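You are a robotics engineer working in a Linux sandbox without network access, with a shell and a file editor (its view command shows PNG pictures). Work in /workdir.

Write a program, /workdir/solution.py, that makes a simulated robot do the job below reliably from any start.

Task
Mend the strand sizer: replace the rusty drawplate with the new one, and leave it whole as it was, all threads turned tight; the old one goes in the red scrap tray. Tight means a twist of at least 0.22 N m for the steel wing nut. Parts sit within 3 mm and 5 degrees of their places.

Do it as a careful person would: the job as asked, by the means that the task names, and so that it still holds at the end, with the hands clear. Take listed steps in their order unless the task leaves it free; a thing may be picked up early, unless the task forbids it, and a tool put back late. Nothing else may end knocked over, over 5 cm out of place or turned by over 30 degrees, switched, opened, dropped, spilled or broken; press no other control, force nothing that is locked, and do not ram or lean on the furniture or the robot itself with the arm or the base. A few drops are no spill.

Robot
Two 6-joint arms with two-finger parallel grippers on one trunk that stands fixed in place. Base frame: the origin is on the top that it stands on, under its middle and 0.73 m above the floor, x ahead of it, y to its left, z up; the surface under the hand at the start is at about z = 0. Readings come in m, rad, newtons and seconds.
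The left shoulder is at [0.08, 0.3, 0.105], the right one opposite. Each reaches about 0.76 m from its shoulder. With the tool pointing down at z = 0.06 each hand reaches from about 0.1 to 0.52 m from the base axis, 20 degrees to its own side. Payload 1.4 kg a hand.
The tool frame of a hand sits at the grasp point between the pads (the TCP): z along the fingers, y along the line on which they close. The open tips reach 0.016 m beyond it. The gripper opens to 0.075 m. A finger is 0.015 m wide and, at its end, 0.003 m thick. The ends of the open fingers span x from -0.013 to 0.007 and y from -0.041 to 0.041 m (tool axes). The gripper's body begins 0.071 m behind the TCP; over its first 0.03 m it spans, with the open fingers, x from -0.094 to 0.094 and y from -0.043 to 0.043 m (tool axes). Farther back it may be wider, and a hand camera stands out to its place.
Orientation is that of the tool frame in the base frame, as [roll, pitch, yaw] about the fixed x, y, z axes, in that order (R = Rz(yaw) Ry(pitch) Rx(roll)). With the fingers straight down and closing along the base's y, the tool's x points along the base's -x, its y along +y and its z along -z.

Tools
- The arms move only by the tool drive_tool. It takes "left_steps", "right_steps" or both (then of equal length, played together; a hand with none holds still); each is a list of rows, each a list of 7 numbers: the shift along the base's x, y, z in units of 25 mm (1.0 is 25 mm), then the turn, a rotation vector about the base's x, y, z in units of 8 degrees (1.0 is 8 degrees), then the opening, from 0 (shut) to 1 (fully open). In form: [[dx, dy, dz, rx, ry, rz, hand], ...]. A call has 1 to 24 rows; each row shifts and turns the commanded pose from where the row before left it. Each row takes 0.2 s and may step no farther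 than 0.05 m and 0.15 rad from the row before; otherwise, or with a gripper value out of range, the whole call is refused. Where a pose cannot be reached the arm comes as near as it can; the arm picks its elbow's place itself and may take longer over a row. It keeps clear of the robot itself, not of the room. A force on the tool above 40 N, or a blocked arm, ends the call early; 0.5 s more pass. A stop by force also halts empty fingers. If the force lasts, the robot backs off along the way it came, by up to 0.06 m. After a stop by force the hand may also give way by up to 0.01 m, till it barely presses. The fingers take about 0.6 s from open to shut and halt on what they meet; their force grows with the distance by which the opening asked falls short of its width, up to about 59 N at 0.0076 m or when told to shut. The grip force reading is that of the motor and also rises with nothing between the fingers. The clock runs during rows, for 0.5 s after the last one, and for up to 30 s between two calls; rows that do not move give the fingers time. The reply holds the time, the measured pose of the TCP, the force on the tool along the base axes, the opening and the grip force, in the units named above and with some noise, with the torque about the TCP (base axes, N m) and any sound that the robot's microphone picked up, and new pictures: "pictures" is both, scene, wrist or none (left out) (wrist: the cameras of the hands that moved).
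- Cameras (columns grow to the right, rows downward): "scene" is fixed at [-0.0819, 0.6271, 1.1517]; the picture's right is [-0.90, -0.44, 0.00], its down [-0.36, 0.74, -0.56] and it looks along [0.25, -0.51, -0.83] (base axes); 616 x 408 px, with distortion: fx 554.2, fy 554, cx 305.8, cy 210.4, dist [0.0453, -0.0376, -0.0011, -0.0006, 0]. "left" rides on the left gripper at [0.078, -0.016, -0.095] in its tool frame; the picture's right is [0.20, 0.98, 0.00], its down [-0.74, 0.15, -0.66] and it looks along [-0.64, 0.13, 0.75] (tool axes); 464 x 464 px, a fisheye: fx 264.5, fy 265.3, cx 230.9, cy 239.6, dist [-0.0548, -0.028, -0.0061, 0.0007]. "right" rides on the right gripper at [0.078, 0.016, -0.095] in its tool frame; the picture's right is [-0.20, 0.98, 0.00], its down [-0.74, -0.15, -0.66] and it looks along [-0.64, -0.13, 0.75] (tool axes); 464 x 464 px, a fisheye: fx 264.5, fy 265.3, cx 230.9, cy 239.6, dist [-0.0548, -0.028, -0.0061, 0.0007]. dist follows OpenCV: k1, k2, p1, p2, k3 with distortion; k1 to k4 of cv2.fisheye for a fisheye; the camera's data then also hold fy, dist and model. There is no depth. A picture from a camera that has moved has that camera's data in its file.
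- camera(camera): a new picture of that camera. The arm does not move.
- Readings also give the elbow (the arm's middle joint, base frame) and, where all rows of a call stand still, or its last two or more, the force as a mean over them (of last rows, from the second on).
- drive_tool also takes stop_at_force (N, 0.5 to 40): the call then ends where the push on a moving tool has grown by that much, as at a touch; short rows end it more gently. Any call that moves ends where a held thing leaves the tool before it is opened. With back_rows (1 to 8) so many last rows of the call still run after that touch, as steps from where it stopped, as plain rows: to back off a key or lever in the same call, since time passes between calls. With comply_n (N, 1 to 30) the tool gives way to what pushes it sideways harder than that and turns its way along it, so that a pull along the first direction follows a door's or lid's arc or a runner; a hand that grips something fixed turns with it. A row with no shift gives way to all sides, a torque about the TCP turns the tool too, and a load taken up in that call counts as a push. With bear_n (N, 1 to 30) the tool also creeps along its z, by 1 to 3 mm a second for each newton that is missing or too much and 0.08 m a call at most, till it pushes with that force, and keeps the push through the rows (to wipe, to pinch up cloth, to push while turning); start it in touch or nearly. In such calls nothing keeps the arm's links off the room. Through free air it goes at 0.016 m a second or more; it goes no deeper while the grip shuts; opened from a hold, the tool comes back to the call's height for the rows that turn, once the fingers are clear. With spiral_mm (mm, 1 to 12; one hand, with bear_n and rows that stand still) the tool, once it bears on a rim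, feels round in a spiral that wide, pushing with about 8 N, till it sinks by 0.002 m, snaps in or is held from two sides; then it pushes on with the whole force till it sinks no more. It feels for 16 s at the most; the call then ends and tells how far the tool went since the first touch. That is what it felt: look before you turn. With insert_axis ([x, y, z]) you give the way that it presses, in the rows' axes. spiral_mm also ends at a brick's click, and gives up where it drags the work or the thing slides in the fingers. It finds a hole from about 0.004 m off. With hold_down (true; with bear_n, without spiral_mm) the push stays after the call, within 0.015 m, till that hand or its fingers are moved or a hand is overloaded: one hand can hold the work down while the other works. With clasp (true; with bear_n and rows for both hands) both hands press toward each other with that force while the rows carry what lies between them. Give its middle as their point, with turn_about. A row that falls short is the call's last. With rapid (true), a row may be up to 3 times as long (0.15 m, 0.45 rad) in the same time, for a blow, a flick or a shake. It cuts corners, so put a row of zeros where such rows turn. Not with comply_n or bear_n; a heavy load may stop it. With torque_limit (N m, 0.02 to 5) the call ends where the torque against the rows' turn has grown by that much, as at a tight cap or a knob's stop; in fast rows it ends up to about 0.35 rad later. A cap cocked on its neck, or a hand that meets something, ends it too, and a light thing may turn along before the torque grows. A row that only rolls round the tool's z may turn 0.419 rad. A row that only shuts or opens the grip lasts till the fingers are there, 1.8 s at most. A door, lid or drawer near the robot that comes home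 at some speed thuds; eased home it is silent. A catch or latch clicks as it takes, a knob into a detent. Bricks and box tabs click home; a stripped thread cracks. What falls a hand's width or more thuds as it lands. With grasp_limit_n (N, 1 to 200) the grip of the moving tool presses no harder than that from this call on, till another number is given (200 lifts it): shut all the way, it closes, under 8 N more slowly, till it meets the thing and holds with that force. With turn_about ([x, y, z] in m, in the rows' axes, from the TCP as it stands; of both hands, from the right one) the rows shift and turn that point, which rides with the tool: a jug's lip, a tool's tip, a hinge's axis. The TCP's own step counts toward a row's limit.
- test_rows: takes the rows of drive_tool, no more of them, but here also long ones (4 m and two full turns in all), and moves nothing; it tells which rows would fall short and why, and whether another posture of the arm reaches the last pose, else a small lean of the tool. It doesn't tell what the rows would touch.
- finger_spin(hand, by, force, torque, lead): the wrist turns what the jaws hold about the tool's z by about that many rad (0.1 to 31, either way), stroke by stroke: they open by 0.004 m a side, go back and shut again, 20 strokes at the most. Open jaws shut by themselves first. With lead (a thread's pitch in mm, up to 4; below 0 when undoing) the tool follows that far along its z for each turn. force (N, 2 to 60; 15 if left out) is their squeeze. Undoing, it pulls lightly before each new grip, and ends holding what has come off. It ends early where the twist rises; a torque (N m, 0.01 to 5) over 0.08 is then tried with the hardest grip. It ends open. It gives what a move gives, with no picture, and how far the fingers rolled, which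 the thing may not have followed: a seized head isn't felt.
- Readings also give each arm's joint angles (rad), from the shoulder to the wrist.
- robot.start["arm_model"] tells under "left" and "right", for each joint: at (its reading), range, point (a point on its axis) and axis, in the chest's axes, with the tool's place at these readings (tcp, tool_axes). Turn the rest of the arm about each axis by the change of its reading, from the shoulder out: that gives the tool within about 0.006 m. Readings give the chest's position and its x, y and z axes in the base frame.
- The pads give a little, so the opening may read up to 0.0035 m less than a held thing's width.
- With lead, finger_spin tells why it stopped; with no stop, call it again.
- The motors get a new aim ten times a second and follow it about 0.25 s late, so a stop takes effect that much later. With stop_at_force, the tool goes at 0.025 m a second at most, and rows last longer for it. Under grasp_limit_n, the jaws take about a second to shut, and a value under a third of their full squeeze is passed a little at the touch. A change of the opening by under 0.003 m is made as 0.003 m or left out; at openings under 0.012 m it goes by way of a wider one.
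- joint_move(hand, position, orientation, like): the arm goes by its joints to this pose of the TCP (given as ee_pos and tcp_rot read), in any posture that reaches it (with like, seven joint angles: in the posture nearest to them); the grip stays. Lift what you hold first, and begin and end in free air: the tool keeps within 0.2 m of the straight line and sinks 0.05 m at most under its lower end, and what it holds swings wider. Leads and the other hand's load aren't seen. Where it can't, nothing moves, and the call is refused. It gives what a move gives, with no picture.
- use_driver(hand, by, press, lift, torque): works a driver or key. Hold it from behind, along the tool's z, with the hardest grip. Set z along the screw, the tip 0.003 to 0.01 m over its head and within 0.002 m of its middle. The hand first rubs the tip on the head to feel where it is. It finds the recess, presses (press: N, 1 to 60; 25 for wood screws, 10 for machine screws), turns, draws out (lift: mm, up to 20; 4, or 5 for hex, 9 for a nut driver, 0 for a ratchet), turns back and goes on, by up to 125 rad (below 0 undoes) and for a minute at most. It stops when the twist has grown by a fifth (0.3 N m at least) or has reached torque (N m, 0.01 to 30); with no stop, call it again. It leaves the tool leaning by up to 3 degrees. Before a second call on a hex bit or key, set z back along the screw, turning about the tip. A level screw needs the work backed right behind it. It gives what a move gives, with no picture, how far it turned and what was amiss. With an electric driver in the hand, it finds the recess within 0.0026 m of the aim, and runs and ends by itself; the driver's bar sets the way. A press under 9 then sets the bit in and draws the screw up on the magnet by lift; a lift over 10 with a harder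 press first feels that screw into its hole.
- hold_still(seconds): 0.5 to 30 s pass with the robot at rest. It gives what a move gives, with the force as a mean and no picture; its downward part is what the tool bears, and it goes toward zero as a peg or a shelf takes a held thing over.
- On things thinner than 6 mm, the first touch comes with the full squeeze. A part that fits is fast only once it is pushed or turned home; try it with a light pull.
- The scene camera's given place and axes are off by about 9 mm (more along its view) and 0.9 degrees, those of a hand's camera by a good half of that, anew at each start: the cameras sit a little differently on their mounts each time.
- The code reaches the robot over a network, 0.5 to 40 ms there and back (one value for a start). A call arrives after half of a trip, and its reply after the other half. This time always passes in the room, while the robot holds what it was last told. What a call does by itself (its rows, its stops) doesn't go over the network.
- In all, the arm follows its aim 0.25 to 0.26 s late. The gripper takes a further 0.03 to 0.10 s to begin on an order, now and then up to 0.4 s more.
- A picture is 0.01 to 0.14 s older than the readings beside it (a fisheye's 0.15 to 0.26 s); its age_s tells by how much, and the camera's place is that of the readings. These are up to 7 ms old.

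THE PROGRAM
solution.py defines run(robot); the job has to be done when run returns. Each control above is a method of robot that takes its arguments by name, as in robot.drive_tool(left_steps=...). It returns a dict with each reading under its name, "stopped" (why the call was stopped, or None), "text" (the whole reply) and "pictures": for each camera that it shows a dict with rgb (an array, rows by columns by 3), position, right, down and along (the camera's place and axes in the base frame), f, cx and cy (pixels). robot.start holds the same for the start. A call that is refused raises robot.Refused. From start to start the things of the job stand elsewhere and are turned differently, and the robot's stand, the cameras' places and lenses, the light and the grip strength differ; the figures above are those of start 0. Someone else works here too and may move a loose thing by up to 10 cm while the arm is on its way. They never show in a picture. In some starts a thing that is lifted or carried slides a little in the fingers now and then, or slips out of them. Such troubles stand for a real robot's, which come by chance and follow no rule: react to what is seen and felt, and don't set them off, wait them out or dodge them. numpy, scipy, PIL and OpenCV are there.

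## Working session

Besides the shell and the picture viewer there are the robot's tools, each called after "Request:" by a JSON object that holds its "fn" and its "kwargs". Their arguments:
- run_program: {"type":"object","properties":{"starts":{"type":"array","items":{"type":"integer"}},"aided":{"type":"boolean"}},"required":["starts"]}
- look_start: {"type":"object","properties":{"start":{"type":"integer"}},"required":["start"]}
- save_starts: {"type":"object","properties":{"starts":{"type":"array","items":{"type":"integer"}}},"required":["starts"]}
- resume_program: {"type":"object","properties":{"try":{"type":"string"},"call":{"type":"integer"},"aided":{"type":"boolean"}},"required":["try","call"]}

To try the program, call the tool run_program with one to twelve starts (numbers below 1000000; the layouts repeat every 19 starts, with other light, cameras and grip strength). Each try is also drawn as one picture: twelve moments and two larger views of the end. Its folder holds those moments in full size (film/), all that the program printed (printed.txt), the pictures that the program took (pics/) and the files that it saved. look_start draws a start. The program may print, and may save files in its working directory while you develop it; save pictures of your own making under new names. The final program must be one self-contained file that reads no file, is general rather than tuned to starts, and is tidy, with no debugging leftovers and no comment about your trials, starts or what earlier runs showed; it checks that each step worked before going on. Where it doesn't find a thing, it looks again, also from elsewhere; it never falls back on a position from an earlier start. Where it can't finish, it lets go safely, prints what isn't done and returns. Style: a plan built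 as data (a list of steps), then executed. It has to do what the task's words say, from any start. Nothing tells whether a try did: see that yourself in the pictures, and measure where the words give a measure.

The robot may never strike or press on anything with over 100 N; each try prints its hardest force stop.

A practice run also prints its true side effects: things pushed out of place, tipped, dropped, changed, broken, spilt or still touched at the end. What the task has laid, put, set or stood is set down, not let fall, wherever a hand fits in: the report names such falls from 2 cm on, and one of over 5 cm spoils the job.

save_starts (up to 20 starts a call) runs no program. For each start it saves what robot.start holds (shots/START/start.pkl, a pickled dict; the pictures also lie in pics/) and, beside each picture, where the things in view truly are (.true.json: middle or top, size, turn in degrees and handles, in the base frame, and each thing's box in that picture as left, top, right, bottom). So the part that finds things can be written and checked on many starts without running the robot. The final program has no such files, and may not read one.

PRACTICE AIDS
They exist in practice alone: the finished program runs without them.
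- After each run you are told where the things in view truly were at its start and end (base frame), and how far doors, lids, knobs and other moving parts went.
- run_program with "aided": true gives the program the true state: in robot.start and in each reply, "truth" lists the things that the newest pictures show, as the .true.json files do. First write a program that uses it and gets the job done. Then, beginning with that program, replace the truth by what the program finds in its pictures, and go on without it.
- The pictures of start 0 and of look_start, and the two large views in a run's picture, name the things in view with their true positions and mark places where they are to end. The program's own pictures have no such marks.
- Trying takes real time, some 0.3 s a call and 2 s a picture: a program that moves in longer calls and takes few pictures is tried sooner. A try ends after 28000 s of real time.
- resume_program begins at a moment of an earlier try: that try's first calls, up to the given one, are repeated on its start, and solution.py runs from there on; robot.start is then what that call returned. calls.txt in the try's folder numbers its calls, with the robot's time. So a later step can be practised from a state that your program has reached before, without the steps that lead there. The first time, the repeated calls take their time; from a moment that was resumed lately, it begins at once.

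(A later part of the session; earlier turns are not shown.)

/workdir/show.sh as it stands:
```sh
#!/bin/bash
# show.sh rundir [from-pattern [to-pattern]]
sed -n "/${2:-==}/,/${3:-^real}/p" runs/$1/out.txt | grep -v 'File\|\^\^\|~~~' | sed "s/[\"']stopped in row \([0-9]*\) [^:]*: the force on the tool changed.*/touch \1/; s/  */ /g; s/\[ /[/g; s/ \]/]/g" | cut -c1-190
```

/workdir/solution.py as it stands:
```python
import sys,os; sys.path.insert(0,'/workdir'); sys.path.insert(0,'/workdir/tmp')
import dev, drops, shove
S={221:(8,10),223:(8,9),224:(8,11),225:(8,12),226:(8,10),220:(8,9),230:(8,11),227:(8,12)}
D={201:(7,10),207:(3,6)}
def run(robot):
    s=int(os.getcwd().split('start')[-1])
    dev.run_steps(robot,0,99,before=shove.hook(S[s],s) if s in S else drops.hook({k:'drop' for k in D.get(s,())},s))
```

Request:
{"fn": "run_program", "kwargs": {"starts": [231,222,221,223,224,225,226,220,230,227,201,207], "aided": true}}

```text
start 231: the program ran to its end; ended at 1008 s after 643 calls; force stops 0; side effects: none; picture: runs/043_start231/film.png
truly, at the start (base frame, m): new drawplate middle [0.23, -0.29, 0.034], turned -90.0 degrees; green clamp bar middle [0.23, -0.04, 0.088], turned -90.0 degrees; brass collar middle [0.23, 0.034, 0.103], turned -90.0 degrees; brass collar middle [0.23, -0.114, 0.103], turned -90.0 degrees; steel wing nut middle [0.23, 0.034, 0.122], turned -90.0 degrees; steel wing nut middle [0.23, -0.114, 0.122], turned -90.0 degrees; rusty drawplate middle [0.23, -0.04, 0.052], turned -90.0 degrees; sizer scrap top [0.25, 0.22, 0.004], turned -90.0 degrees; red scrap tray middle [0.25, 0.22, 0.015], turned -90.0 degrees; leaflet middle [0.49, -0.01, 0.133], turned -89.0 degrees; narrow key stave middle [0.335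, 0.72, 0.073], turned 180.0 degrees
truly, at the end (base frame, m): new drawplate middle [0.23, -0.04, 0.052], turned -90.0 degrees; green clamp bar middle [0.23, -0.04, 0.088], turned -90.0 degrees; brass collar middle [0.23, 0.034, 0.103], turned -58.0 degrees; brass collar middle [0.23, -0.115, 0.103], turned -131.0 degrees; steel wing nut middle [0.23, 0.034, 0.122], turned -5.0 degrees; steel wing nut middle [0.23, -0.114, 0.122], turned -80.0 degrees; rusty drawplate middle [0.233, 0.224, 0.005], turned -88.0 degrees; sizer scrap top [0.25, 0.22, 0.004], turned -90.0 degrees; red scrap tray middle [0.25, 0.22, 0.015], turned -90.0 degrees; leaflet middle [0.49, -0.01, 0.133], turned -89.0 degrees; narrow key stave middle [0.335, 0.72, 0.073], turned 180.0 degrees

start 222: the program ran to its end; ended at 866 s after 555 calls; force stops 0; side effects: none; picture: runs/043_start222/film.png
truly, at the start (base frame, m): new drawplate middle [0.23, -0.39, 0.034], turned -90.0 degrees; green clamp bar middle [0.23, -0.14, 0.088], turned -90.0 degrees; brass collar middle [0.23, -0.066, 0.103], turned -90.0 degrees; brass collar middle [0.23, -0.214, 0.103], turned -90.0 degrees; steel wing nut middle [0.23, -0.066, 0.122], turned -90.0 degrees; steel wing nut middle [0.23, -0.214, 0.122], turned -90.0 degrees; rusty drawplate middle [0.23, -0.14, 0.052], turned -90.0 degrees; sizer scrap top [0.25, 0.12, 0.004], turned -90.0 degrees; leaflet middle [0.497, -0.22, 0.133], turned -79.0 degrees; red scrap tray middle [0.25, 0.12, 0.015], turned -90.0 degrees; narrow key stave middle [0.335, 0.62, 0.073], turned 180.0 degrees
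truly, at the end (base frame, m): new drawplate middle [0.23, -0.14, 0.052], turned -90.0 degrees; green clamp bar middle [0.23, -0.141, 0.088], turned -90.0 degrees; brass collar middle [0.229, -0.066, 0.103], turned -125.0 degrees; brass collar middle [0.23, -0.215, 0.103], turned -156.0 degrees; steel wing nut middle [0.23, -0.066, 0.122], turned -75.0 degrees; steel wing nut middle [0.23, -0.214, 0.122], turned 81.0 degrees; rusty drawplate middle [0.232, 0.118, 0.005], turned -93.0 degrees; sizer scrap top [0.25, 0.12, 0.004], turned -90.0 degrees; red scrap tray middle [0.25, 0.12, 0.015], turned -90.0 degrees; leaflet middle [0.497, -0.22, 0.133], turned -79.0 degrees

start 221: the program ran to its end; ended at 952 s after 559 calls; force stops 0; side effects: none; picture: runs/043_start221/film.png
truly, at the start (base frame, m): new drawplate middle [0.23, -0.29, 0.034], turned -90.0 degrees; green clamp bar middle [0.23, -0.04, 0.088], turned -90.0 degrees; brass collar middle [0.23, 0.034, 0.103], turned -90.0 degrees; brass collar middle [0.23, -0.114, 0.103], turned -90.0 degrees; steel wing nut middle [0.23, 0.034, 0.122], turned -90.0 degrees; steel wing nut middle [0.23, -0.114, 0.122], turned -90.0 degrees; rusty drawplate middle [0.23, -0.04, 0.052], turned -90.0 degrees; sizer scrap top [0.25, 0.22, 0.004], turned -90.0 degrees; leaflet middle [0.49, -0.154, 0.133], turned -70.0 degrees; red scrap tray middle [0.25, 0.22, 0.015], turned -90.0 degrees; narrow key stave middle [0.335, 0.72, 0.073], turned 180.0 degrees
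truly, at the end (base frame, m): new drawplate middle [0.23, -0.04, 0.052], turned -90.0 degrees; green clamp bar middle [0.23, -0.041, 0.088], turned -90.0 degrees; brass collar middle [0.229, 0.034, 0.103], turned -89.0 degrees; brass collar middle [0.229, -0.114, 0.103], turned -132.0 degrees; steel wing nut middle [0.23, 0.034, 0.122], turned 3.0 degrees; steel wing nut middle [0.23, -0.114, 0.122], turned -69.0 degrees; rusty drawplate middle [0.235, 0.221, 0.005], turned -90.0 degrees; sizer scrap top [0.25, 0.22, 0.004], turned -90.0 degrees; red scrap tray middle [0.25, 0.22, 0.015], turned -90.0 degrees; leaflet middle [0.49, -0.154, 0.133], turned -70.0 degrees

start 223: the program ran to its end; ended at 1184 s after 632 calls; force stops 0; side effects: none; picture: runs/043_start223/film.png
truly, at the start (base frame, m): new drawplate middle [0.23, -0.29, 0.034], turned -90.0 degrees; green clamp bar middle [0.23, -0.04, 0.088], turned -90.0 degrees; brass collar middle [0.23, 0.034, 0.103], turned -90.0 degrees; brass collar middle [0.23, -0.114, 0.103], turned -90.0 degrees; steel wing nut middle [0.23, 0.034, 0.122], turned -90.0 degrees; steel wing nut middle [0.23, -0.114, 0.122], turned -90.0 degrees; rusty drawplate middle [0.23, -0.04, 0.052], turned -90.0 degrees; sizer scrap top [0.25, 0.22, 0.004], turned -90.0 degrees; red scrap tray middle [0.25, 0.22, 0.015], turned -90.0 degrees; leaflet middle [0.488, -0.02, 0.133], turned -99.0 degrees; narrow key stave middle [0.335, 0.72, 0.073], turned 180.0 degrees
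truly, at the end (base frame, m): new drawplate middle [0.169, -0.219, 0.001], turned -96.0 degrees; green clamp bar middle [0.132, -0.04, 0.008], turned -90.0 degrees; brass collar middle [0.13, 0.134, 0.007], turned -90.0 degrees; brass collar middle [0.125, -0.478, 0.007], turned 90.0 degrees; steel wing nut middle [0.342, 0.052, 0.012], turned -119.0 degrees; steel wing nut middle [0.331, -0.071, 0.012], turned -120.0 degrees; rusty drawplate middle [0.231, 0.22, 0.005], turned -87.0 degrees; sizer scrap top [0.25, 0.22, 0.004], turned -90.0 degrees; red scrap tray middle [0.25, 0.22, 0.015], turned -90.0 degrees; leaflet middle [0.488, -0.02, 0.133], turned -99.0 degrees; narrow key stave middle [0.335, 0.72, 0.073], turned 180.0 degrees
GAVE UP 7 put_on new plate

start 224: the program ran to its end; ended at 928 s after 625 calls; force stops 0; side effects: none; picture: runs/043_start224/film.png
truly, at the start (base frame, m): new drawplate middle [0.23, -0.34, 0.034], turned -90.0 degrees; green clamp bar middle [0.23, -0.09, 0.088], turned -90.0 degrees; brass collar middle [0.23, -0.016, 0.103], turned -90.0 degrees; brass collar middle [0.23, -0.164, 0.103], turned -90.0 degrees; steel wing nut middle [0.23, -0.016, 0.122], turned -90.0 degrees; steel wing nut middle [0.23, -0.164, 0.122], turned -90.0 degrees; rusty drawplate middle [0.23, -0.09, 0.052], turned -90.0 degrees; sizer scrap top [0.25, 0.17, 0.004], turned -90.0 degrees; red scrap tray middle [0.25, 0.17, 0.015], turned -90.0 degrees; leaflet middle [0.514, -0.013, 0.133], turned -96.0 degrees; narrow key stave middle [0.335, 0.67, 0.073], turned 180.0 degrees
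truly, at the end (base frame, m): new drawplate middle [0.23, -0.09, 0.052], turned -90.0 degrees; green clamp bar middle [0.23, -0.09, 0.088], turned -90.0 degrees; brass collar middle [0.23, -0.016, 0.103], turned -92.0 degrees; brass collar middle [0.23, -0.164, 0.103], turned -142.0 degrees; steel wing nut middle [0.23, -0.016, 0.122], turned -67.0 degrees; steel wing nut middle [0.23, -0.164, 0.122], turned -92.0 degrees; rusty drawplate middle [0.231, 0.173, 0.005], turned -91.0 degrees; sizer scrap top [0.25, 0.17, 0.004], turned -90.0 degrees; red scrap tray middle [0.25, 0.17, 0.015], turned -90.0 degrees; leaflet middle [0.514, -0.013, 0.133], turned -96.0 degrees

start 225: the program ran to its end; ended at 1046 s after 662 calls; force stops 0; side effects: none; picture: runs/043_start225/film.png
truly, at the start (base frame, m): new drawplate middle [0.23, -0.29, 0.034], turned -90.0 degrees; green clamp bar middle [0.23, -0.04, 0.088], turned -90.0 degrees; brass collar middle [0.23, 0.034, 0.103], turned -90.0 degrees; brass collar middle [0.23, -0.114, 0.103], turned -90.0 degrees; steel wing nut middle [0.23, 0.034, 0.122], turned -90.0 degrees; steel wing nut middle [0.23, -0.114, 0.122], turned -90.0 degrees; rusty drawplate middle [0.23, -0.04, 0.052], turned -90.0 degrees; sizer scrap top [0.25, 0.22, 0.004], turned -90.0 degrees; red scrap tray middle [0.25, 0.22, 0.015], turned -90.0 degrees; leaflet middle [0.576, -0.048, 0.133], turned -77.0 degrees; narrow key stave middle [0.335, 0.72, 0.073], turned 180.0 degrees
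truly, at the end (base frame, m): new drawplate middle [0.23, -0.04, 0.052], turned -90.0 degrees; green clamp bar middle [0.23, -0.04, 0.088], turned -90.0 degrees; brass collar middle [0.231, 0.034, 0.103], turned -72.0 degrees; brass collar middle [0.23, -0.113, 0.103], turned -132.0 degrees; steel wing nut middle [0.23, 0.034, 0.122], turned -4.0 degrees; steel wing nut middle [0.23, -0.114, 0.122], turned -82.0 degrees; rusty drawplate middle [0.234, 0.222, 0.005], turned -87.0 degrees; sizer scrap top [0.25, 0.22, 0.004], turned -90.0 degrees; red scrap tray middle [0.25, 0.22, 0.015], turned -90.0 degrees; leaflet middle [0.576, -0.048, 0.133], turned -77.0 degrees

start 226: the program ran to its end; ended at 974 s after 626 calls; force stops 0; side effects: none; picture: runs/043_start226/film.png
truly, at the start (base frame, m): new drawplate middle [0.28, -0.24, 0.034], turned -90.0 degrees; green clamp bar middle [0.28, 0.01, 0.088], turned -90.0 degrees; brass collar middle [0.28, 0.084, 0.103], turned -90.0 degrees; brass collar middle [0.28, -0.064, 0.103], turned -90.0 degrees; steel wing nut middle [0.28, 0.084, 0.122], turned -90.0 degrees; steel wing nut middle [0.28, -0.064, 0.122], turned -90.0 degrees; rusty drawplate middle [0.28, 0.01, 0.052], turned -90.0 degrees; sizer scrap top [0.3, 0.27, 0.004], turned -90.0 degrees; red scrap tray middle [0.3, 0.27, 0.015], turned -90.0 degrees; leaflet middle [0.566, -0.117, 0.133], turned -109.0 degrees
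truly, at the end (base frame, m): new drawplate middle [0.28, 0.01, 0.052], turned -90.0 degrees; green clamp bar middle [0.28, 0.01, 0.088], turned -90.0 degrees; brass collar middle [0.279, 0.084, 0.103], turned -55.0 degrees; brass collar middle [0.28, -0.064, 0.103], turned -106.0 degrees; steel wing nut middle [0.28, 0.084, 0.122], turned 9.0 degrees; steel wing nut middle [0.28, -0.064, 0.122], turned -80.0 degrees; rusty drawplate middle [0.285, 0.268, 0.005], turned -90.0 degrees; sizer scrap top [0.3, 0.27, 0.004], turned -90.0 degrees; red scrap tray middle [0.3, 0.27, 0.015], turned -90.0 degrees; leaflet middle [0.566, -0.117, 0.133], turned -109.0 degrees

start 220: the program ran to its end; ended at 1118 s after 772 calls; force stops 0; side effects: none; picture: runs/043_start220/film.png
truly, at the start (base frame, m): new drawplate middle [0.18, -0.39, 0.034], turned -90.0 degrees; green clamp bar middle [0.18, -0.14, 0.088], turned -90.0 degrees; brass collar middle [0.18, -0.066, 0.103], turned -90.0 degrees; brass collar middle [0.18, -0.214, 0.103], turned -90.0 degrees; steel wing nut middle [0.18, -0.066, 0.122], turned -90.0 degrees; steel wing nut middle [0.18, -0.214, 0.122], turned -90.0 degrees; rusty drawplate middle [0.18, -0.14, 0.052], turned -90.0 degrees; sizer scrap top [0.2, 0.12, 0.004], turned -90.0 degrees; leaflet middle [0.429, -0.275, 0.133], turned -82.0 degrees; red scrap tray middle [0.2, 0.12, 0.015], turned -90.0 degrees; narrow key stave middle [0.285, 0.62, 0.073], turned 180.0 degrees
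truly, at the end (base frame, m): new drawplate middle [0.18, -0.14, 0.052], turned 90.0 degrees; green clamp bar middle [0.18, -0.14, 0.088], turned -90.0 degrees; brass collar middle [0.179, -0.066, 0.103], turned -112.0 degrees; brass collar middle [0.18, -0.214, 0.103], turned -156.0 degrees; steel wing nut middle [0.18, -0.066, 0.122], turned -57.0 degrees; steel wing nut middle [0.18, -0.214, 0.122], turned -76.0 degrees; rusty drawplate middle [0.181, 0.121, 0.005], turned -91.0 degrees; sizer scrap top [0.2, 0.12, 0.004], turned -90.0 degrees; leaflet middle [0.429, -0.275, 0.133], turned -82.0 degrees; red scrap tray middle [0.2, 0.12, 0.015], turned -90.0 degrees; narrow key stave middle [0.285, 0.62, 0.073], turned 180.0 degrees

start 230: the program ran to its end; ended at 1086 s after 735 calls; force stops 0; side effects: none; picture: runs/043_start230/film.png
truly, at the start (base frame, m): new drawplate middle [0.28, -0.19, 0.034], turned -90.0 degrees; green clamp bar middle [0.28, 0.06, 0.088], turned -90.0 degrees; brass collar middle [0.28, 0.134, 0.103], turned -90.0 degrees; brass collar middle [0.28, -0.014, 0.103], turned -90.0 degrees; steel wing nut middle [0.28, 0.134, 0.122], turned -90.0 degrees; steel wing nut middle [0.28, -0.014, 0.122], turned -90.0 degrees; rusty drawplate middle [0.28, 0.06, 0.052], turned -90.0 degrees; sizer scrap top [0.3, 0.32, 0.004], turned -90.0 degrees; red scrap tray middle [0.3, 0.32, 0.015], turned -90.0 degrees; leaflet middle [0.592, -0.07, 0.133], turned -71.0 degrees
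truly, at the end (base frame, m): new drawplate middle [0.28, 0.06, 0.052], turned -90.0 degrees; green clamp bar middle [0.281, 0.061, 0.088], turned -90.0 degrees; brass collar middle [0.28, 0.134, 0.103], turned -38.0 degrees; brass collar middle [0.281, -0.014, 0.103], turned -128.0 degrees; steel wing nut middle [0.28, 0.134, 0.122], turned 14.0 degrees; steel wing nut middle [0.28, -0.014, 0.122], turned -76.0 degrees; rusty drawplate middle [0.285, 0.322, 0.005], turned 92.0 degrees; sizer scrap top [0.3, 0.32, 0.004], turned -90.0 degrees; red scrap tray middle [0.3, 0.32, 0.015], turned -90.0 degrees; leaflet middle [0.592, -0.07, 0.133], turned -71.0 degrees

start 227: the program ran to its end; ended at 884 s after 559 calls; force stops 0; side effects: none; picture: runs/043_start227/film.png
truly, at the start (base frame, m): new drawplate middle [0.28, -0.29, 0.034], turned -90.0 degrees; green clamp bar middle [0.28, -0.04, 0.088], turned -90.0 degrees; brass collar middle [0.28, 0.034, 0.103], turned -90.0 degrees; brass collar middle [0.28, -0.114, 0.103], turned -90.0 degrees; steel wing nut middle [0.28, 0.034, 0.122], turned -90.0 degrees; steel wing nut middle [0.28, -0.114, 0.122], turned -90.0 degrees; rusty drawplate middle [0.28, -0.04, 0.052], turned -90.0 degrees; sizer scrap top [0.3, 0.22, 0.004], turned -90.0 degrees; red scrap tray middle [0.3, 0.22, 0.015], turned -90.0 degrees; leaflet middle [0.56, 0.004, 0.133], turned -82.0 degrees; narrow key stave middle [0.385, 0.72, 0.073], turned 180.0 degrees
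truly, at the end (base frame, m): new drawplate middle [0.28, -0.041, 0.052], turned -90.0 degrees; green clamp bar middle [0.28, -0.04, 0.088], turned -90.0 degrees; brass collar middle [0.281, 0.034, 0.103], turned -53.0 degrees; brass collar middle [0.28, -0.113, 0.103], turned -41.0 degrees; steel wing nut middle [0.28, 0.034, 0.122], turned 3.0 degrees; steel wing nut middle [0.28, -0.114, 0.122], turned -91.0 degrees; rusty drawplate middle [0.283, 0.219, 0.005], turned -90.0 degrees; sizer scrap top [0.3, 0.22, 0.004], turned -90.0 degrees; red scrap tray middle [0.3, 0.22, 0.015], turned -90.0 degrees; leaflet middle [0.56, 0.004, 0.133], turned -82.0 degrees

start 201: the program ran to its end; ended at 1365 s after 828 calls; force stops 0; side effects: none; picture: runs/043_start201/film.png
truly, at the start (base frame, m): new drawplate middle [0.18, -0.39, 0.034], turned -90.0 degrees; green clamp bar middle [0.18, -0.14, 0.088], turned -90.0 degrees; brass collar middle [0.18, -0.066, 0.103], turned -90.0 degrees; brass collar middle [0.18, -0.214, 0.103], turned -90.0 degrees; steel wing nut middle [0.18, -0.066, 0.122], turned -90.0 degrees; steel wing nut middle [0.18, -0.214, 0.122], turned -90.0 degrees; rusty drawplate middle [0.18, -0.14, 0.052], turned -90.0 degrees; sizer scrap top [0.2, 0.12, 0.004], turned -90.0 degrees; leaflet middle [0.429, -0.275, 0.133], turned -82.0 degrees; red scrap tray middle [0.2, 0.12, 0.015], turned -90.0 degrees; narrow key stave middle [0.285, 0.62, 0.073], turned 180.0 degrees; narrow key stave middle [0.285, 0.715, 0.073], turned 180.0 degrees
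truly, at the end (base frame, m): new drawplate middle [0.18, -0.139, 0.052], turned -90.0 degrees; green clamp bar middle [0.179, -0.14, 0.088], turned -90.0 degrees; brass collar middle [0.179, -0.067, 0.103], turned 21.0 degrees; brass collar middle [0.179, -0.214, 0.103], turned -164.0 degrees; steel wing nut middle [0.18, -0.066, 0.122], turned -62.0 degrees; steel wing nut middle [0.18, -0.214, 0.122], turned -85.0 degrees; rusty drawplate middle [0.183, 0.122, 0.005], turned -93.0 degrees; sizer scrap top [0.2, 0.12, 0.004], turned -90.0 degrees; leaflet middle [0.429, -0.275, 0.133], turned -82.0 degrees; red scrap tray middle [0.2, 0.12, 0.015], turned -90.0 degrees

start 207: the program ran to its end; ended at 945 s after 561 calls; force stops 0; side effects: none; picture: runs/043_start207/film.png
truly, at the start (base frame, m): new drawplate middle [0.28, -0.24, 0.034], turned -90.0 degrees; green clamp bar middle [0.28, 0.01, 0.088], turned -90.0 degrees; brass collar middle [0.28, 0.084, 0.103], turned -90.0 degrees; brass collar middle [0.28, -0.064, 0.103], turned -90.0 degrees; steel wing nut middle [0.28, 0.084, 0.122], turned -90.0 degrees; steel wing nut middle [0.28, -0.064, 0.122], turned -90.0 degrees; rusty drawplate middle [0.28, 0.01, 0.052], turned -90.0 degrees; sizer scrap top [0.3, 0.27, 0.004], turned -90.0 degrees; red scrap tray middle [0.3, 0.27, 0.015], turned -90.0 degrees; leaflet middle [0.566, -0.117, 0.133], turned -109.0 degrees
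truly, at the end (base frame, m): new drawplate middle [0.28, 0.01, 0.052], turned -90.0 degrees; green clamp bar middle [0.28, 0.01, 0.088], turned -90.0 degrees; brass collar middle [0.279, 0.084, 0.103], turned 118.0 degrees; brass collar middle [0.28, -0.064, 0.103], turned -13.0 degrees; steel wing nut middle [0.28, 0.084, 0.122], turned 8.0 degrees; steel wing nut middle [0.28, -0.064, 0.122], turned -86.0 degrees; rusty drawplate middle [0.284, 0.273, 0.005], turned -90.0 degrees; sizer scrap top [0.3, 0.27, 0.004], turned -90.0 degrees; red scrap tray middle [0.3, 0.27, 0.015], turned -90.0 degrees; leaflet middle [0.566, -0.117, 0.133], turned -109.0 degrees
```

```bash
cd /workdir && cp tmp/solution_040.py solution.py; for d in runs/043_*; do echo "#### $d"; grep -h "^Trouble\|SHOVE\|LET GO\|GAVE" $d/out.txt | cut -c1-150 | uniq -c; echo "asked: $(grep -c test_rows $d/calls.txt) refused: $(grep -c 'would fall short' $d/out.txt) real misses: $(grep -c 'out of reach' $d/out.txt)"; done
```

```text
#### runs/043_start201
      1 Trouble: the right collar has slipped out of the fingers
      1 LET GO new plate row 7
      1 Trouble: the new plate has slipped out of the fingers
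      1 Trouble: the fingers did not close on the new plate
      1 LET GO left collar row 22
      1 Trouble: the left collar has slipped out of the fingers
      1 Trouble: the right wing nut does not catch its thread
asked: 75 refused: 0 real misses: 0
#### runs/043_start207
      1 LET GO left collar row 1
      1 Trouble: the left collar has slipped out of the fingers
      1 LET GO rusty plate row 1
asked: 0 refused: 0 real misses: 0
#### runs/043_start220
      1 Trouble: the right arm was stopped: stopped in row 8 (right hand): the arm was blocked; the commanded pose is now the measured one
      1 NO SHOVE 0.257514274096054
      1 SHOVED right collar from 0.10360658519958892 to about 0.07874104773290495
asked: 230 refused: 36 real misses: 0
#### runs/043_start221
      1 SHOVED clamp bar from 0.11706276960051828 to about 0.09039765684248399
      1 NO SHOVE 0.3366216109614724
asked: 27 refused: 0 real misses: 0
#### runs/043_start222
asked: 26 refused: 0 real misses: 0
#### runs/043_start223
      1 Trouble: the new plate has slipped out of the fingers
      1 Trouble: no hand gets at the new plate
      1 Trouble: the right arm was stopped: stopped in row 4 (right hand): the force on the tool changed by as much as was asked; the commanded pose now lies 
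      1 Trouble: no hand gets at the new plate
      2 Trouble: the fingers did not close on the new plate
      1 Trouble: no hand gets at the new plate
      1 Trouble: the left arm would meet the robot
      1 Trouble: the right arm finds no way
      1 Trouble: the left arm would meet the robot
      1 Trouble: the right arm finds no way
      1 Trouble: the right arm would meet the robot
      1 Trouble: no hand gets at the new plate
      1 Trouble: the left arm would meet the robot
      1 Trouble: the right arm finds no way
      1 Trouble: no hand gets at the new plate
      1 GAVE UP
asked: 61 refused: 14 real misses: 4
#### runs/043_start224
      1 SHOVED clamp bar from 0.13327003362867118 to about 0.10005117703667007
      1 SHOVED left wing nut from 0.09354909455251115 to about 0.0852338294396428
asked: 62 refused: 0 real misses: 0
#### runs/043_start225
      1 Trouble: the left collar has slipped out of the fingers
      1 SHOVED clamp bar from 0.1221307437132118 to about 0.09861851206640801
      1 SHOVED right wing nut from 0.10952215473642536 to about 0.0971651889832823
      2 Trouble: the right wing nut has slipped out of the fingers
asked: 50 refused: 0 real misses: 0
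#### runs/043_start226
      1 SHOVED clamp bar from 0.17645066184184058 to about 0.11729752399866969
      1 Trouble: the clamp bar is not where it was
      1 SHOVED left collar from 0.09837090231674941 to about 0.07697180962986253
asked: 55 refused: 2 real misses: 0
#### runs/043_start227
      1 NO SHOVE 0.3921926039887085
      1 SHOVED right wing nut from 0.09149074821531977 to about 0.07626115873959735
asked: 11 refused: 0 real misses: 0
#### runs/043_start230
      1 Trouble: something is in the way of the left wing nut
      1 SHOVED clamp bar from 0.17004311042351594 to about 0.11794876485439862
      1 Trouble: the clamp bar is not where it was
      1 SHOVED left wing nut from 0.15159093778116928 to about 0.11066517874469553
      1 Trouble: the left wing nut is not where it was
asked: 114 refused: 10 real misses: 0
#### runs/043_start231
      1 Trouble: the new plate sits askew in the fingers
      1 Trouble: the clamp bar has slipped out of the fingers
asked: 52 refused: 0 real misses: 0
```

```bash
cd /workdir && cat brief.sh; ./brief.sh runs/043_start223 "== 7" | cut -c1-230 | head -150
```

```text
#!/bin/bash
./show.sh "$@" | grep "choose\|Trouble\|^ !\|identify\|LET\|==\|drag\|open_ways\|parking\|GAVE\|Error" | cut -c1-150sed: can't read runs/runs/043_start223/out.txt: No such file or directory
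```

```bash
cd /workdir && cat show.sh; awk '/^== 7/{p=1} p' runs/043_start223/out.txt | grep -v "^  go\|^  look\|felt\|^  settle\|oddities\|guess" | cut -c1-260 | head -120
```

```text
#!/bin/bash
# show.sh rundir [from-pattern [to-pattern]]
sed -n "/${2:-==}/,/${3:-^real}/p" runs/$1/out.txt | grep -v 'File\|\^\^\|~~~' | sed "s/[\"']stopped in row \([0-9]*\) [^:]*: the force on the tool changed.*/touch \1/; s/  */ /g; s/\[ /[/g; s/ \]/]/g" | cut -c1-190
== 7 put_on new plate call 295 t=508.6 real 1460
  choose #295 t=508.6 new plate right [ 0.  0. 50.] w 3/24 makeshift 0.00 lean 0 roll 86
  follow #301 t=523.2 new plate True [  -1.74 -251.35    6.65   -0.     -0.      0.3 ]
  follow #303 t=525.5 new plate True [  -2.38 -251.14    6.39   -0.     -0.      0.4 ]
  grip #305 t=528.1 tool [  -2.61 -251.11   55.54] roll 86 lag [-1.3 -0.2  0.1] F [-0.3 -0.1 -0.2] Tz 0.01 gap 2.0
       truth [('drawplate', 0, -249, 59, -90.0, 0)]
  lift #308 t=530.9 tool [  -2.18 -250.04   81.42] roll 86 lag [-0.9  1.  -0.1] F [-0.7 -0.2 -1.5] Tz -0.00 gap 2.0
   ! 310 ['heard: thud', 'stopped in row 7 (right hand): the held thing left the tool; the commanded pose is now the meas']
Trouble: the new plate has slipped out of the fingers
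       truth [('drawplate', -37, -199, 13, -93.0, 115)]
      lopsided 1.6443840527998939
  identify #327 t=562.9 new plate near [ -25.47 -203.46    0.  ] True merit 1.46 [ -61.66 -198.55    2.67] tilt 66
  choose #329 t=589.2 None
  open_ways #329 t=589.2 [[0.0, 80.0], [0.0, 40.0], [-20.0, 35.0], [-35.0, 20.0]]
   ! 336 ['stopped in row 8 (right hand): the force on the tool changed by as much as was asked; the comma']
  lower #336 t=604.6 above -5.8 tool [ -38.97 -231.95   24.59] roll -100 lag [0. 0. 0.] F [-0.1 -0.1  0.5] Tz 0.02 gap 0.0
  drag #339 t=613.4 tool [ -38.64 -146.35   63.89] roll -132 lag [-0.2 -1.5  0.3] F [ 0.  -0.4 -1.2] Tz 0.01 gap 0.0
Trouble: no hand gets at the new plate
       truth [('drawplate', -44, -181, 5, -89.0, 97)]
      lopsided 1.3640305300040372
  identify #361 t=646.0 new plate near [ -37.31 -186.68    0.  ] True merit 1.68 [ -71.14 -179.99    0.33] tilt 82
  choose #363 t=665.3 new plate right [-13.99  -0.48  27.5 ] w 55/75 makeshift 4.10 lean 8 roll 53
  follow #367 t=672.5 new plate True [ -71.26 -181.03    2.08   -2.17   81.75   -0.57]
   ! 368 ['stopped in row 4 (right hand): the force on the tool changed by as much as was asked; the comma']
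Trouble: the right arm was stopped: stopped in row 4 (right hand): the force on the tool changed by as much as was asked; the commanded pose now lies on the row's line, as far along as the tool got
  open_ways #372 t=681.3 [[0.0, 40.0], [20.0, 35.0], [0.0, 80.0], [-40.0, 69.0]]
   ! 373 ["right hand would fall short: row 7 (row 7: the arm would meet the robot's body; short by 0.043 "]
   ! 374 ["right hand would fall short: row 5, 6, 7 (row 5: the arm would meet the robot's body; short by "]
   ! 375 ["right hand would fall short: row 7 (row 7: the arm would meet the robot's body; short by 0.024 "]
   ! 383 ['stopped in row 4 (right hand): the force on the tool changed by as much as was asked; the comma']
  lower #383 t=691.8 above 3.3 tool [ -43.79 -146.77   24.78] roll -100 lag [0. 0. 0.] F [-0.4 -0.9  2. ] Tz 0.01 gap 0.0
  drag #385 t=697.6 tool [ -80.2  -123.93   54.03] roll -116 lag [ 0.5  0.4 -5.5] F [-0.3 -1.  -1.4] Tz -0.00 gap 0.0
Trouble: no hand gets at the new plate
       truth [('drawplate', -50, -180, 4, -91.0, 96)]
      lopsided 1.299079217136557
  identify #410 t=731.6 new plate near [ -47.58 -181.45    0.  ] True merit 1.61 [ -77.09 -179.13    0.19] tilt 83
  choose #412 t=749.5 new plate right [-14.   -0.3  27.5] w 55/75 makeshift 4.10 lean 7 roll 49
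  follow #416 t=756.4 new plate True [ -77.22 -179.49    2.59    0.27   83.     -1.69]
  follow #419 t=759.0 new plate True [ -77.55 -179.26    2.47    0.38   83.04   -1.45]
Trouble: the fingers did not close on the new plate
       truth [('drawplate', -41, -181, 5, -95.0, 98)]
      lopsided 1.2247410338367617
  identify #448 t=799.0 new plate near [ -33.23 -188.83    0.  ] True merit 1.66 [ -67.42 -178.11    1.26] tilt 83
  choose #450 t=821.6 new plate right [-15.5   -0.34  27.5 ] w 55/75 makeshift 4.55 lean 7 roll 48
  follow #454 t=828.5 new plate True [ -67.71 -178.1     3.52    2.81   82.58   -4.71]
  follow #457 t=831.1 new plate True [ -67.96 -178.38    3.87    2.72   82.51   -4.49]
Trouble: the fingers did not close on the new plate
       truth [('drawplate', -45, -180, 5, -93.0, 97)]
      lopsided 1.3551766413767197
  identify #486 t=871.6 new plate near [ -38.44 -185.58    0.  ] True merit 1.60 [ -72.   -178.65    1.78] tilt 83
  open_ways #488 t=895.1 [[0.0, 40.0], [20.0, 35.0], [0.0, 80.0], [-20.0, 35.0]]
   ! 489 ["right hand would fall short: row 5, 6, 7 (row 5: the arm would meet the robot's body; short by "]
   ! 490 ["right hand would fall short: row 6, 7 (row 6: the arm would meet the robot's body; short by 0.0"]
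   ! 491 ["right hand would fall short: row 7 (row 7: the arm would meet the robot's body; short by 0.023 "]
   ! 492 ["right hand would fall short: row 6, 7 (row 6: the arm would meet the robot's body; short by 0.0"]
   ! 493 ["right hand would fall short: row 6, 7 (row 6: the arm would meet the robot's body; short by 0.0"]
   ! 494 ["right hand would fall short: row 5, 6, 7 (row 5: the arm would meet the robot's body; short by "]
   ! 495 ["right hand would fall short: row 6, 7 (row 6: the arm would meet the robot's body; short by 0.0"]
   ! 496 ["right hand would fall short: row 7 (row 7: the arm would meet the robot's body; short by 0.009 "]
   ! 504 ['stopped in row 3 (right hand): the force on the tool changed by as much as was asked; the comma']
  lower #504 t=908.8 above 3.8 tool [ -41.94 -145.2    24.69] roll 100 lag [0. 0. 0.] F [0.3 0.1 3. ] Tz -0.02 gap 0.0
  drag #507 t=917.5 tool [-107.02 -109.57   47.76] roll 74 lag [ -0.9   0.2 -11.3] F [ 0.  -0.5  0.1] Tz 0.00 gap 0.0
Trouble: no hand gets at the new plate
       truth [('drawplate', -61, -179, 1, -96.0, 90)]
      lopsided 0.9573855480386427
  identify #540 t=954.2 new plate near [ -62.46 -181.01    0.  ] True merit 1.58 [ -88.66 -175.87    1.04] tilt 89
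  choose #542 t=975.8 new plate left [-14.97  42.03  27.5 ] w 55/75 makeshift 4.10 lean 15 roll -19
  follow #547 t=987.3 new plate True [ -88.76 -174.66    0.54    5.06   88.43   -4.78]
   ! 548 ['left hand out of reach, approached as far as the arm can: row 1 (row 1: the arm would meet the ']
Trouble: the left arm would meet the robot
  choose #553 t=1000.2 new plate right [-14.95 -33.92  27.5 ] w 55/64 makeshift 3.98 lean 15 roll 52
Trouble: the right arm finds no way
  open_ways #556 t=1008.7 [[20.0, 35.0], [0.0, 40.0], [35.0, 20.0], [40.0, 0.0]]
   ! 557 ["right hand would fall short: row 5, 6, 7 (row 5: the arm would meet the robot's body; short by "]
   ! 558 ["right hand would fall short: row 4, 5, 6, 7 (row 4: the arm would meet the robot's body; short "]
   ! 559 ['left hand would fall short: row 4, 5, 6, 7 (row 4: the arm would meet the other arm; short by 0']
   ! 563 ['left hand out of reach, approached as far as the arm can: row 7 (row 7: the arm would meet the ']
Trouble: the left arm would meet the robot
      lopsided 0.959919625692035
  identify #587 t=1058.3 new plate near [ -62.15 -178.55    0.  ] True merit 1.49 [ -88.72 -175.93    0.71] tilt 88
  choose #589 t=1077.7 new plate right [-15.  -34.1  27.5] w 55/64 makeshift 3.98 lean 15 roll 53
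Trouble: the right arm finds no way
  choose #592 t=1084.8 new plate right [-14.  -38.1  27.5] w 55/64 makeshift 3.38 lean 2 roll 55
   ! 594 ['right hand out of reach, approached as far as the arm can: row 3 (row 3: the arm would meet the']
Trouble: the right arm would meet the robot
  open_ways #598 t=1098.9 [[20.0, 35.0], [0.0, 40.0], [35.0, 20.0], [40.0, 0.0]]
  drag #598 t=1098.9 
Trouble: no hand gets at the new plate
      lopsided 1.011132527812034
  identify #617 t=1127.9 new plate near [ -60.33 -180.14    0.  ] True merit 1.49 [ -88.78 -176.12    1.01] tilt 88
  choose #619 t=1146.3 new plate left [-13.51 -30.4   27.5 ] w 55/64 makeshift 4.13 lean 30 roll -17
   ! 623 ['left hand out of reach, approached as far as the arm can: row 4 (row 4: the arm would meet the ']
Trouble: the left arm would meet the robot
   ! 624 ['the right upper arm leant on something, up to 6 N']
  choose #629 t=1173.8 new plate right [-15.02 -34.15  27.5 ] w 55/64 makeshift 3.98 lean 15 roll 53
Trouble: the right arm finds no way
  open_ways #632 t=1183.5 [[20.0, 35.0], [0.0, 40.0], [35.0, 20.0], [40.0, 0.0]]
  drag #632 t=1183.5 
Trouble: no hand gets at the new plate
GAVE UP
real 2968.7366189956665 cpu 341.073877605
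```

```bash
cd /workdir && awk '/^== 7/{p=1} /^== 8/{p=0} p' runs/043_start220/out.txt | cut -c1-260 | head -90; grep -n -B12 -A12 "was blocked" runs/043_start220/out.txt | cut -c1-220 | head -60
```

```text
== 7 put_on new plate call 409 t=573.3 real 1607
  go #413 t=582.0 tool [  86.76 -193.3   164.62] roll 1 lag [-0.7 -2.1 -0.4] F [ 0.2 -0.6 -0.2] Tz -0.04 gap 75.1
   ! 414 ["right hand would fall short: row 4 (row 4: the arm would meet the robot's body; short by 0.01 m"]
   ! 416 ["right hand would fall short: row 4 (row 4: the arm would meet the robot's body; short by 0.009 "]
   ! 418 ["right hand would fall short: row 4 (row 4: the arm would meet the robot's body; short by 0.007 "]
   ! 420 ["right hand would fall short: row 4 (row 4: the arm would meet the robot's body; short by 0.012 "]
   ! 421 ["right hand would fall short: row 4 (row 4: the arm would meet the robot's body; short by 0.009 "]
   ! 422 ["right hand would fall short: row 4 (row 4: the arm would meet the robot's body; short by 0.007 "]
   ! 423 ["right hand would fall short: row 4 (row 4: the arm would meet the robot's body; short by 0.011 "]
   ! 424 ["right hand would fall short: row 4 (row 4: the arm would meet the robot's body; short by 0.015 "]
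  choose #424 t=582.0 new plate right [ 0.  0. 50.] w 3/24 makeshift 0.00 lean 0 roll -49
  go #427 t=590.7 tool [   1.43 -252.34   87.4 ] roll -49 lag [ 2.  -1.5  0.6] F [-0.7  1.  -0.9] Tz 0.01 gap 75.1
  look 429 right tool [   1.65 -251.73   86.92] located True jump [ 0.31  0.39  0.01  0.08 -0.06 -0.04]
  follow #429 t=591.8 new plate True [  -0.44 -250.37    6.77   -0.     -0.   -179.88]
  settle #430 t=593.2 miss 0.9 tool [  -0.7  -251.1    86.88] roll -49 lag [ 1.6 -2.1 -0.2] F [ 0.1 -0.7  0.2] Tz 0.01 gap 24.1
  look 432 right tool [  -0.74 -248.77   59.09] located False jump [0. 0. 0. 0. 0. 0.]
  follow #432 t=594.9 new plate True [   0.3  -250.47    6.93   -0.     -0.   -179.82]
  settle #433 t=596.3 miss 0.9 tool [  -0.1  -250.33   56.2 ] roll -49 lag [ 0.9 -0.2 -0.6] F [-0.4 -0.7 -0.2] Tz 0.02 gap 24.1
  grip #434 t=597.4 tool [  -0.07 -250.97   56.17] roll -49 lag [ 0.9 -0.9 -0.7] F [-0.4  0.3  0.9] Tz 0.01 gap 2.0
  look 435 right tool [  -0.07 -250.97   56.17] located False jump [0. 0. 0. 0. 0. 0.]
       felt (0, [161]) held [ 0.58  0.17 49.28] change [ 0.58 -0.41 -0.03  0.1   0.27 -0.26] at [  -0.27 -250.06    6.9    -0.43    0.16  179.93]
  look 437 right tool [   0.77 -251.26   81.9 ] located False jump [0. 0. 0. 0. 0. 0.]
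       felt (209, []) held [ 0.58  0.17 49.28] change [0. 0. 0. 0. 0. 0.] at [   0.64 -250.55   32.62   -0.56    0.54  179.81]
       truth [('drawplate', 1, -252, 59, -90.0, 0)]
  lift #437 t=600.4 tool [   0.77 -251.26   81.9 ] roll -49 lag [ 1.7 -1.1 -0.9] F [ 0.1  0.3 -2.7] Tz -0.03 gap 2.0
  go #443 t=609.7 tool [-43.93  -0.61 138.28] roll 23 lag [ 1.6 -1.6 -1. ] F [-0.4 -0.4 -1.1] Tz -0.04 gap 2.0
  look 444 right tool [-44.7   -0.89 139.38] located True jump [-0.78 -0.29  1.11 -0.04  0.16 -0.09]
       felt (47, [91, 91, 91, 21, 33]) held [-0.36  0.1  51.25] change [ 0.09  0.92 -1.98  0.28 -0.06  0.02] at [-44.37  -0.81  88.13   0.46   0.16  -0.08]
       truth [('drawplate', -45, -1, 117, 90.0, 1)]
  go #446 t=616.9 tool [ -0.19  -0.9  139.86] roll 35 lag [ 0.3 -1.1 -1.2] F [ 0.2 -1.1 -2.3] Tz 0.00 gap 2.0
  look 447 right tool [ -0.67  -0.63 139.27] located True jump [-0.48  0.27 -0.59 -0.02  0.1   0.03]
       felt (151, []) held [-0.36  0.1  51.25] change [0. 0. 0. 0. 0. 0.] at [-0.45 -1.07 88.02 -0.13  0.28 -0.14]
       truth [('drawplate', 0, -1, 118, 90.0, 1)]
  settle #448 t=618.2 miss 0.7 tool [ -0.05  -0.12 138.46] roll 35 lag [ 0.7 -1.6 -1. ] F [-0.7 -0.3 -0.7] Tz -0.04 gap 2.0
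  look 449 right tool [  0.51   0.16 138.48] located True jump [ 0.57  0.28  0.02  0.05 -0.14 -0.  ]
       felt (177, []) held [-0.36  0.1  51.25] change [0. 0. 0. 0. 0. 0.] at [ 0.86 -0.24 87.23 -0.09  0.15 -0.02]
       truth [('drawplate', 1, 0, 117, 90.0, 1)]
  settle #451 t=620.3 miss 0.3 tool [ -0.63   0.18 135.34] roll 35 lag [ 0.2 -0.9 -0.5] F [-0.7 -0.6 -1.3] Tz -0.01 gap 2.0
  lower #453 t=622.4 above -2.9 tool [ -0.91   0.12 121.34] roll 35 lag [ 0.4 -1.5 -0.5] F [ 0.81  1.8  -0.3 ] Tz 0.01 gap 2.0
   ! 455 ['stopped in row 6 (right hand): the force on the tool changed by as much as was asked; the comma']
  lower #455 t=626.4 above -1.9 tool [-0.27  0.96 73.69] roll 35 lag [0. 0. 0.] F [ 0.2 -1.2 -0.9] Tz 0.02 gap 2.0
  release #458 t=629.5 tool [  0.89  -1.02 102.68] roll 36 lag [ 1.2 -1.8 -0.6] F [-1.   0.6 -1.4] Tz -0.04 gap 24.1
  look 459 right tool [  1.04  -0.48 101.62] located True jump [ 0.16  0.54 -1.06  0.05 -0.05  0.11]
       truth [('drawplate', 0, 0, 52, 90.0, 0)]
  seated #459 t=629.5 new plate True [ 0.52  0.   24.25 -0.    0.    0.15]
216-  choose #302 t=465.5 clamp bar right [ 0.   0.  19.5] w 34/55 makeshift 0.00 lean 0 roll 35
217-  go #312 t=477.2 tool [  0.25  -0.84 122.52] roll 35 lag [ 0.3 -0.8  1.1] F [0.4 0.4 1.1] Tz -0.00 gap 42.8
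218-  look 314 right tool [ -0.11  -0.57 122.25] located True jump [-0.36  0.26 -0.08 -0.03  0.02  0.19]
219-  settle #314 t=478.2 miss 1.1 tool [ -0.11  -0.57 122.25] roll 35 lag [ 0.3 -0.8  0.8] F [-0.7  0.  -0. ] Tz -0.03 gap 54.7
220-  look 316 right tool [ -0.19  -0.08 100.97] located True jump [ 0.49 -0.69 -0.1  -0.1   0.03 -0.1 ]
221-  settle #317 t=481.4 miss 0.8 tool [ 0.3   0.71 99.47] roll 35 lag [-0.1  0.5  0.4] F [-0.7 -0.5  0.2] Tz -0.02 gap 54.7
222-  grip #318 t=482.7 tool [ 0.23  0.73 99.51] roll 35 lag [-0.2  0.5  0.4] F [ 1.4 -0.   3.6] Tz -0.03 gap 33.3
223-  look 320 right tool [  0.84   1.08 152.68] located True jump [-0.21  0.05 -0.08  0.02  0.06 -0.03]
224-       felt True held [ 0.71 -0.04 19.45] change [ 0.26 -0.02  0.07 -0.29 -0.37  0.25] at [  0.92   0.52 133.23   0.27  -0.53   0.15]
225-       truth [('clamp bar', 1, 1, 142, -90.0, 1)]
226-  lift #320 t=485.5 tool [  0.84   1.08 152.68] roll 35 lag [ 0.6  0.7 -1.3] F [-0.9 -1.3 -2.7] Tz -0.01 gap 33.3
227-  parking #340 t=485.5 clamp bar [ -40. -520.    0.    0.    0.  -90.]
228:   ! 346 ['the right forearm leant on something, up to 11 N', 'stopped in row 8 (right hand): the arm was blocked; the commanded pose is now the measured one']
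229:Trouble: the right arm was stopped: stopped in row 8 (right hand): the arm was blocked; the commanded pose is now the measured one
230-  parking #348 t=507.6 clamp bar [  90. -150.    0.   -0.   -0. -180.]
231-  go #351 t=515.8 tool [  89.66 -150.33   51.21] roll -92 lag [-0.3  0.4  1.8] F [-0.1 -1.2 -0.2] Tz 0.00 gap 33.3
232-  look 352 right tool [  89.36 -150.45   51.88] located True jump [-0.3  -0.12  0.67 -0.02  0.02  0.17]
233-       felt True held [ 0.69 -0.08 19.47] change [ 0.04  0.02 -0.02 -0.   -0.01 -0.08] at [  89.25 -149.86   32.41   -0.82   -0.16 -179.8 ]
234-       truth [('clamp bar', 90, -150, 41, 90.0, 1)]
235-  settle #353 t=517.4 miss 1.0 tool [  90.53 -150.73   33.65] roll -91 lag [0.2 0.3 1.1] F [ 0.2 -0.2 -1.2] Tz -0.03 gap 33.3
236-   ! 355 ['stopped in row 5 (right hand): the force on the tool changed by as much as was asked; the comma']
237-  lower #355 t=519.8 above -0.2 tool [  89.63 -151.17   19.24] roll -92 lag [0. 0. 0.] F [ 0.2 -0.2  1. ] Tz 0.02 gap 33.3
238-  release #358 t=522.7 tool [  89.98 -151.06   41.59] roll -92 lag [0.4 0.2 0.1] F [-0.6  0.7 -0.3] Tz 0.01 gap 54.4
239-  look 359 right tool [  91.54 -150.3    41.24] located True jump [ 1.56  0.76 -0.35  0.16 -0.26 -0.04]
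240-       truth [('clamp bar', 91, -150, 8, 89.0, 0)]
241-  follow #359 t=522.7 clamp bar True [  90.84 -150.     -0.07    0.      0.    179.51]
```

```bash
cd /workdir && for d in runs/043_start220 runs/043_start201 runs/039_start201 runs/038_start201; do echo $d; grep "^  parking\|^==" $d/out.txt | cut -c1-110 | head -24; done; sed -n 340,350p runs/043_start220/calls.txt; ls runs/043_start220/film; grep -h "leant" runs/0[34]*/out.txt | cut -c1-140 | head -30
```

```text
runs/043_start220
== 0 survey None call 0 t=0 real 1
== 1 unscrew right wing nut call 23 t=39.8 real 151
  parking #91 t=188.4 clamp bar [  90. -150.    0.   -0.   -0. -180.]
  parking #92 t=188.4 right wing nut [  70. -300.    0.    0.    0.  -30.]
== 2 unscrew left wing nut call 103 t=208.1 real 574
  parking #174 t=346.7 clamp bar [  90. -150.    0.   -0.   -0. -180.]
  parking #182 t=346.7 left wing nut [ -70. -330.    0.   -0.   -0. -120.]
== 3 take_off left collar call 201 t=376.4 real 1049
  parking #235 t=398.7 clamp bar [  90. -150.    0.   -0.   -0. -180.]
  parking #237 t=398.7 left collar [  30. -380.    0.   -0.   -0. -150.]
== 4 take_off right collar call 249 t=420.1 real 1187
  parking #275 t=439.2 clamp bar [  90. -150.    0.   -0.   -0. -180.]
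  parking #277 t=439.2 right collar [ -60. -430.    0.   -0.   -0. -180.]
== 5 take_off clamp bar call 289 t=460.5 real 1305
  parking #340 t=485.5 clamp bar [ -40. -520.    0.    0.    0.  -90.]
  parking #348 t=507.6 clamp bar [  90. -150.    0.   -0.   -0. -180.]
== 6 scrap rusty plate call 359 t=522.7 real 1485
== 7 put_on new plate call 409 t=573.3 real 1607
== 8 put_on clamp bar call 459 t=629.5 real 1750
== 9 put_on right collar call 501 t=675.0 real 1844
== 10 put_on left collar call 565 t=741.5 real 1996
== 11 screw_on left wing nut call 603 t=780.8 real 2120
== 12 screw_on right wing nut call 693 t=953.0 real 2694
== 13 withdraw None call 769 t=1112.2 real 3173
runs/043_start201
== 0 survey None call 0 t=0 real 1
== 1 unscrew right wing nut call 21 t=39.0 real 154
  parking #76 t=179.6 clamp bar [  90. -150.    0.   -0.   -0. -180.]
  parking #76 t=179.6 right wing nut [  70. -300.    0.    0.    0.  -30.]
== 2 unscrew left wing nut call 87 t=198.8 real 567
  parking #145 t=325.5 clamp bar [  90. -150.    0.   -0.   -0. -180.]
  parking #147 t=325.5 left wing nut [-80. 240.   0.   0.   0. 150.]
== 3 take_off left collar call 158 t=342.8 real 973
  parking #169 t=358.7 clamp bar [  90. -150.    0.   -0.   -0. -180.]
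  parking #175 t=358.7 left collar [ -70. -350.    0.    0.    0.  150.]
== 4 take_off right collar call 192 t=385.0 real 1112
  parking #205 t=404.5 clamp bar [  90. -150.    0.   -0.   -0. -180.]
  parking #205 t=404.5 right collar [  20. -380.    0.   -0.   -0. -150.]
== 5 take_off clamp bar call 226 t=443.5 real 1276
  parking #241 t=463.5 clamp bar [ -80. -460.    0.   -0.   -0. -120.]
== 6 scrap rusty plate call 256 t=483.8 real 1383
== 7 put_on new plate call 301 t=533.4 real 1528
== 8 put_on clamp bar call 484 t=829.6 real 2428
== 9 put_on right collar call 526 t=882.7 real 2599
== 10 put_on left collar call 555 t=923.5 real 2727
== 11 screw_on left wing nut call 646 t=1028.8 real 2990
== 12 screw_on right wing nut call 734 t=1186.0 real 3508
== 13 withdraw None call 825 t=1358.2 real 4085
runs/039_start201
== 0 survey None call 0 t=0 real 1
== 1 unscrew right wing nut call 22 t=40.5 real 178
  parking #77 t=183.0 clamp bar [  90. -150.    0.   -0.   -0. -180.]
  parking #77 t=183.0 right wing nut [  70. -300.    0.    0.    0.  -30.]
== 2 unscrew left wing nut call 87 t=201.0 real 602
  parking #145 t=332.7 clamp bar [  90. -150.    0.   -0.   -0. -180.]
  parking #145 t=332.7 left wing nut [-90. 230.   0.   0.   0. 120.]
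== 3 take_off left collar call 155 t=348.4 real 1000
  parking #166 t=361.8 clamp bar [  90. -150.    0.   -0.   -0. -180.]
  parking #166 t=361.8 left collar [ -80. -350.    0.    0.    0.  150.]
== 4 take_off right collar call 178 t=387.1 real 1100
  parking #190 t=404.7 clamp bar [  90. -150.    0.   -0.   -0. -180.]
  parking #190 t=404.7 right collar [  30. -380.    0.   -0.   -0. -150.]
== 5 take_off clamp bar call 203 t=425.7 real 1204
  parking #215 t=442.7 clamp bar [ -80. -440.    0.   -0.   -0. -105.]
== 6 scrap rusty plate call 227 t=461.0 real 1296
== 7 put_on new plate call 253 t=501.0 real 1414
== 8 put_on clamp bar call 354 t=683.2 real 2000
== 9 put_on right collar call 388 t=734.0 real 2144
== 10 put_on left collar call 419 t=779.8 real 2274
runs/038_start201
340 497.1 s test_rows
341 497.3 s test_rows
342 498.0 s test_rows
343 498.3 s test_rows
344 499.1 s drive_tool
345 504.5 s drive_tool
346 506.8 s drive_tool
347 507.6 s drive_tool
348 509.2 s test_rows
349 509.4 s test_rows
350 514.2 s drive_tool
00_0s.png
01_33s.png
02_75s.png
03_121s.png
04_181s.png
05_255s.png
06_397s.png
07_545s.png
08_716s.png
09_836s.png
10_983s.png
11_1118s.png
   ! 346 ['the right forearm leant on something, up to 11 N', 'stopped in row 8 (right hand): the arm was blocked; the commanded pose is now
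   ! 624 ['the right upper arm leant on something, up to 6 N']grep: runs/038_start201/out.txt: No such file or directory
```

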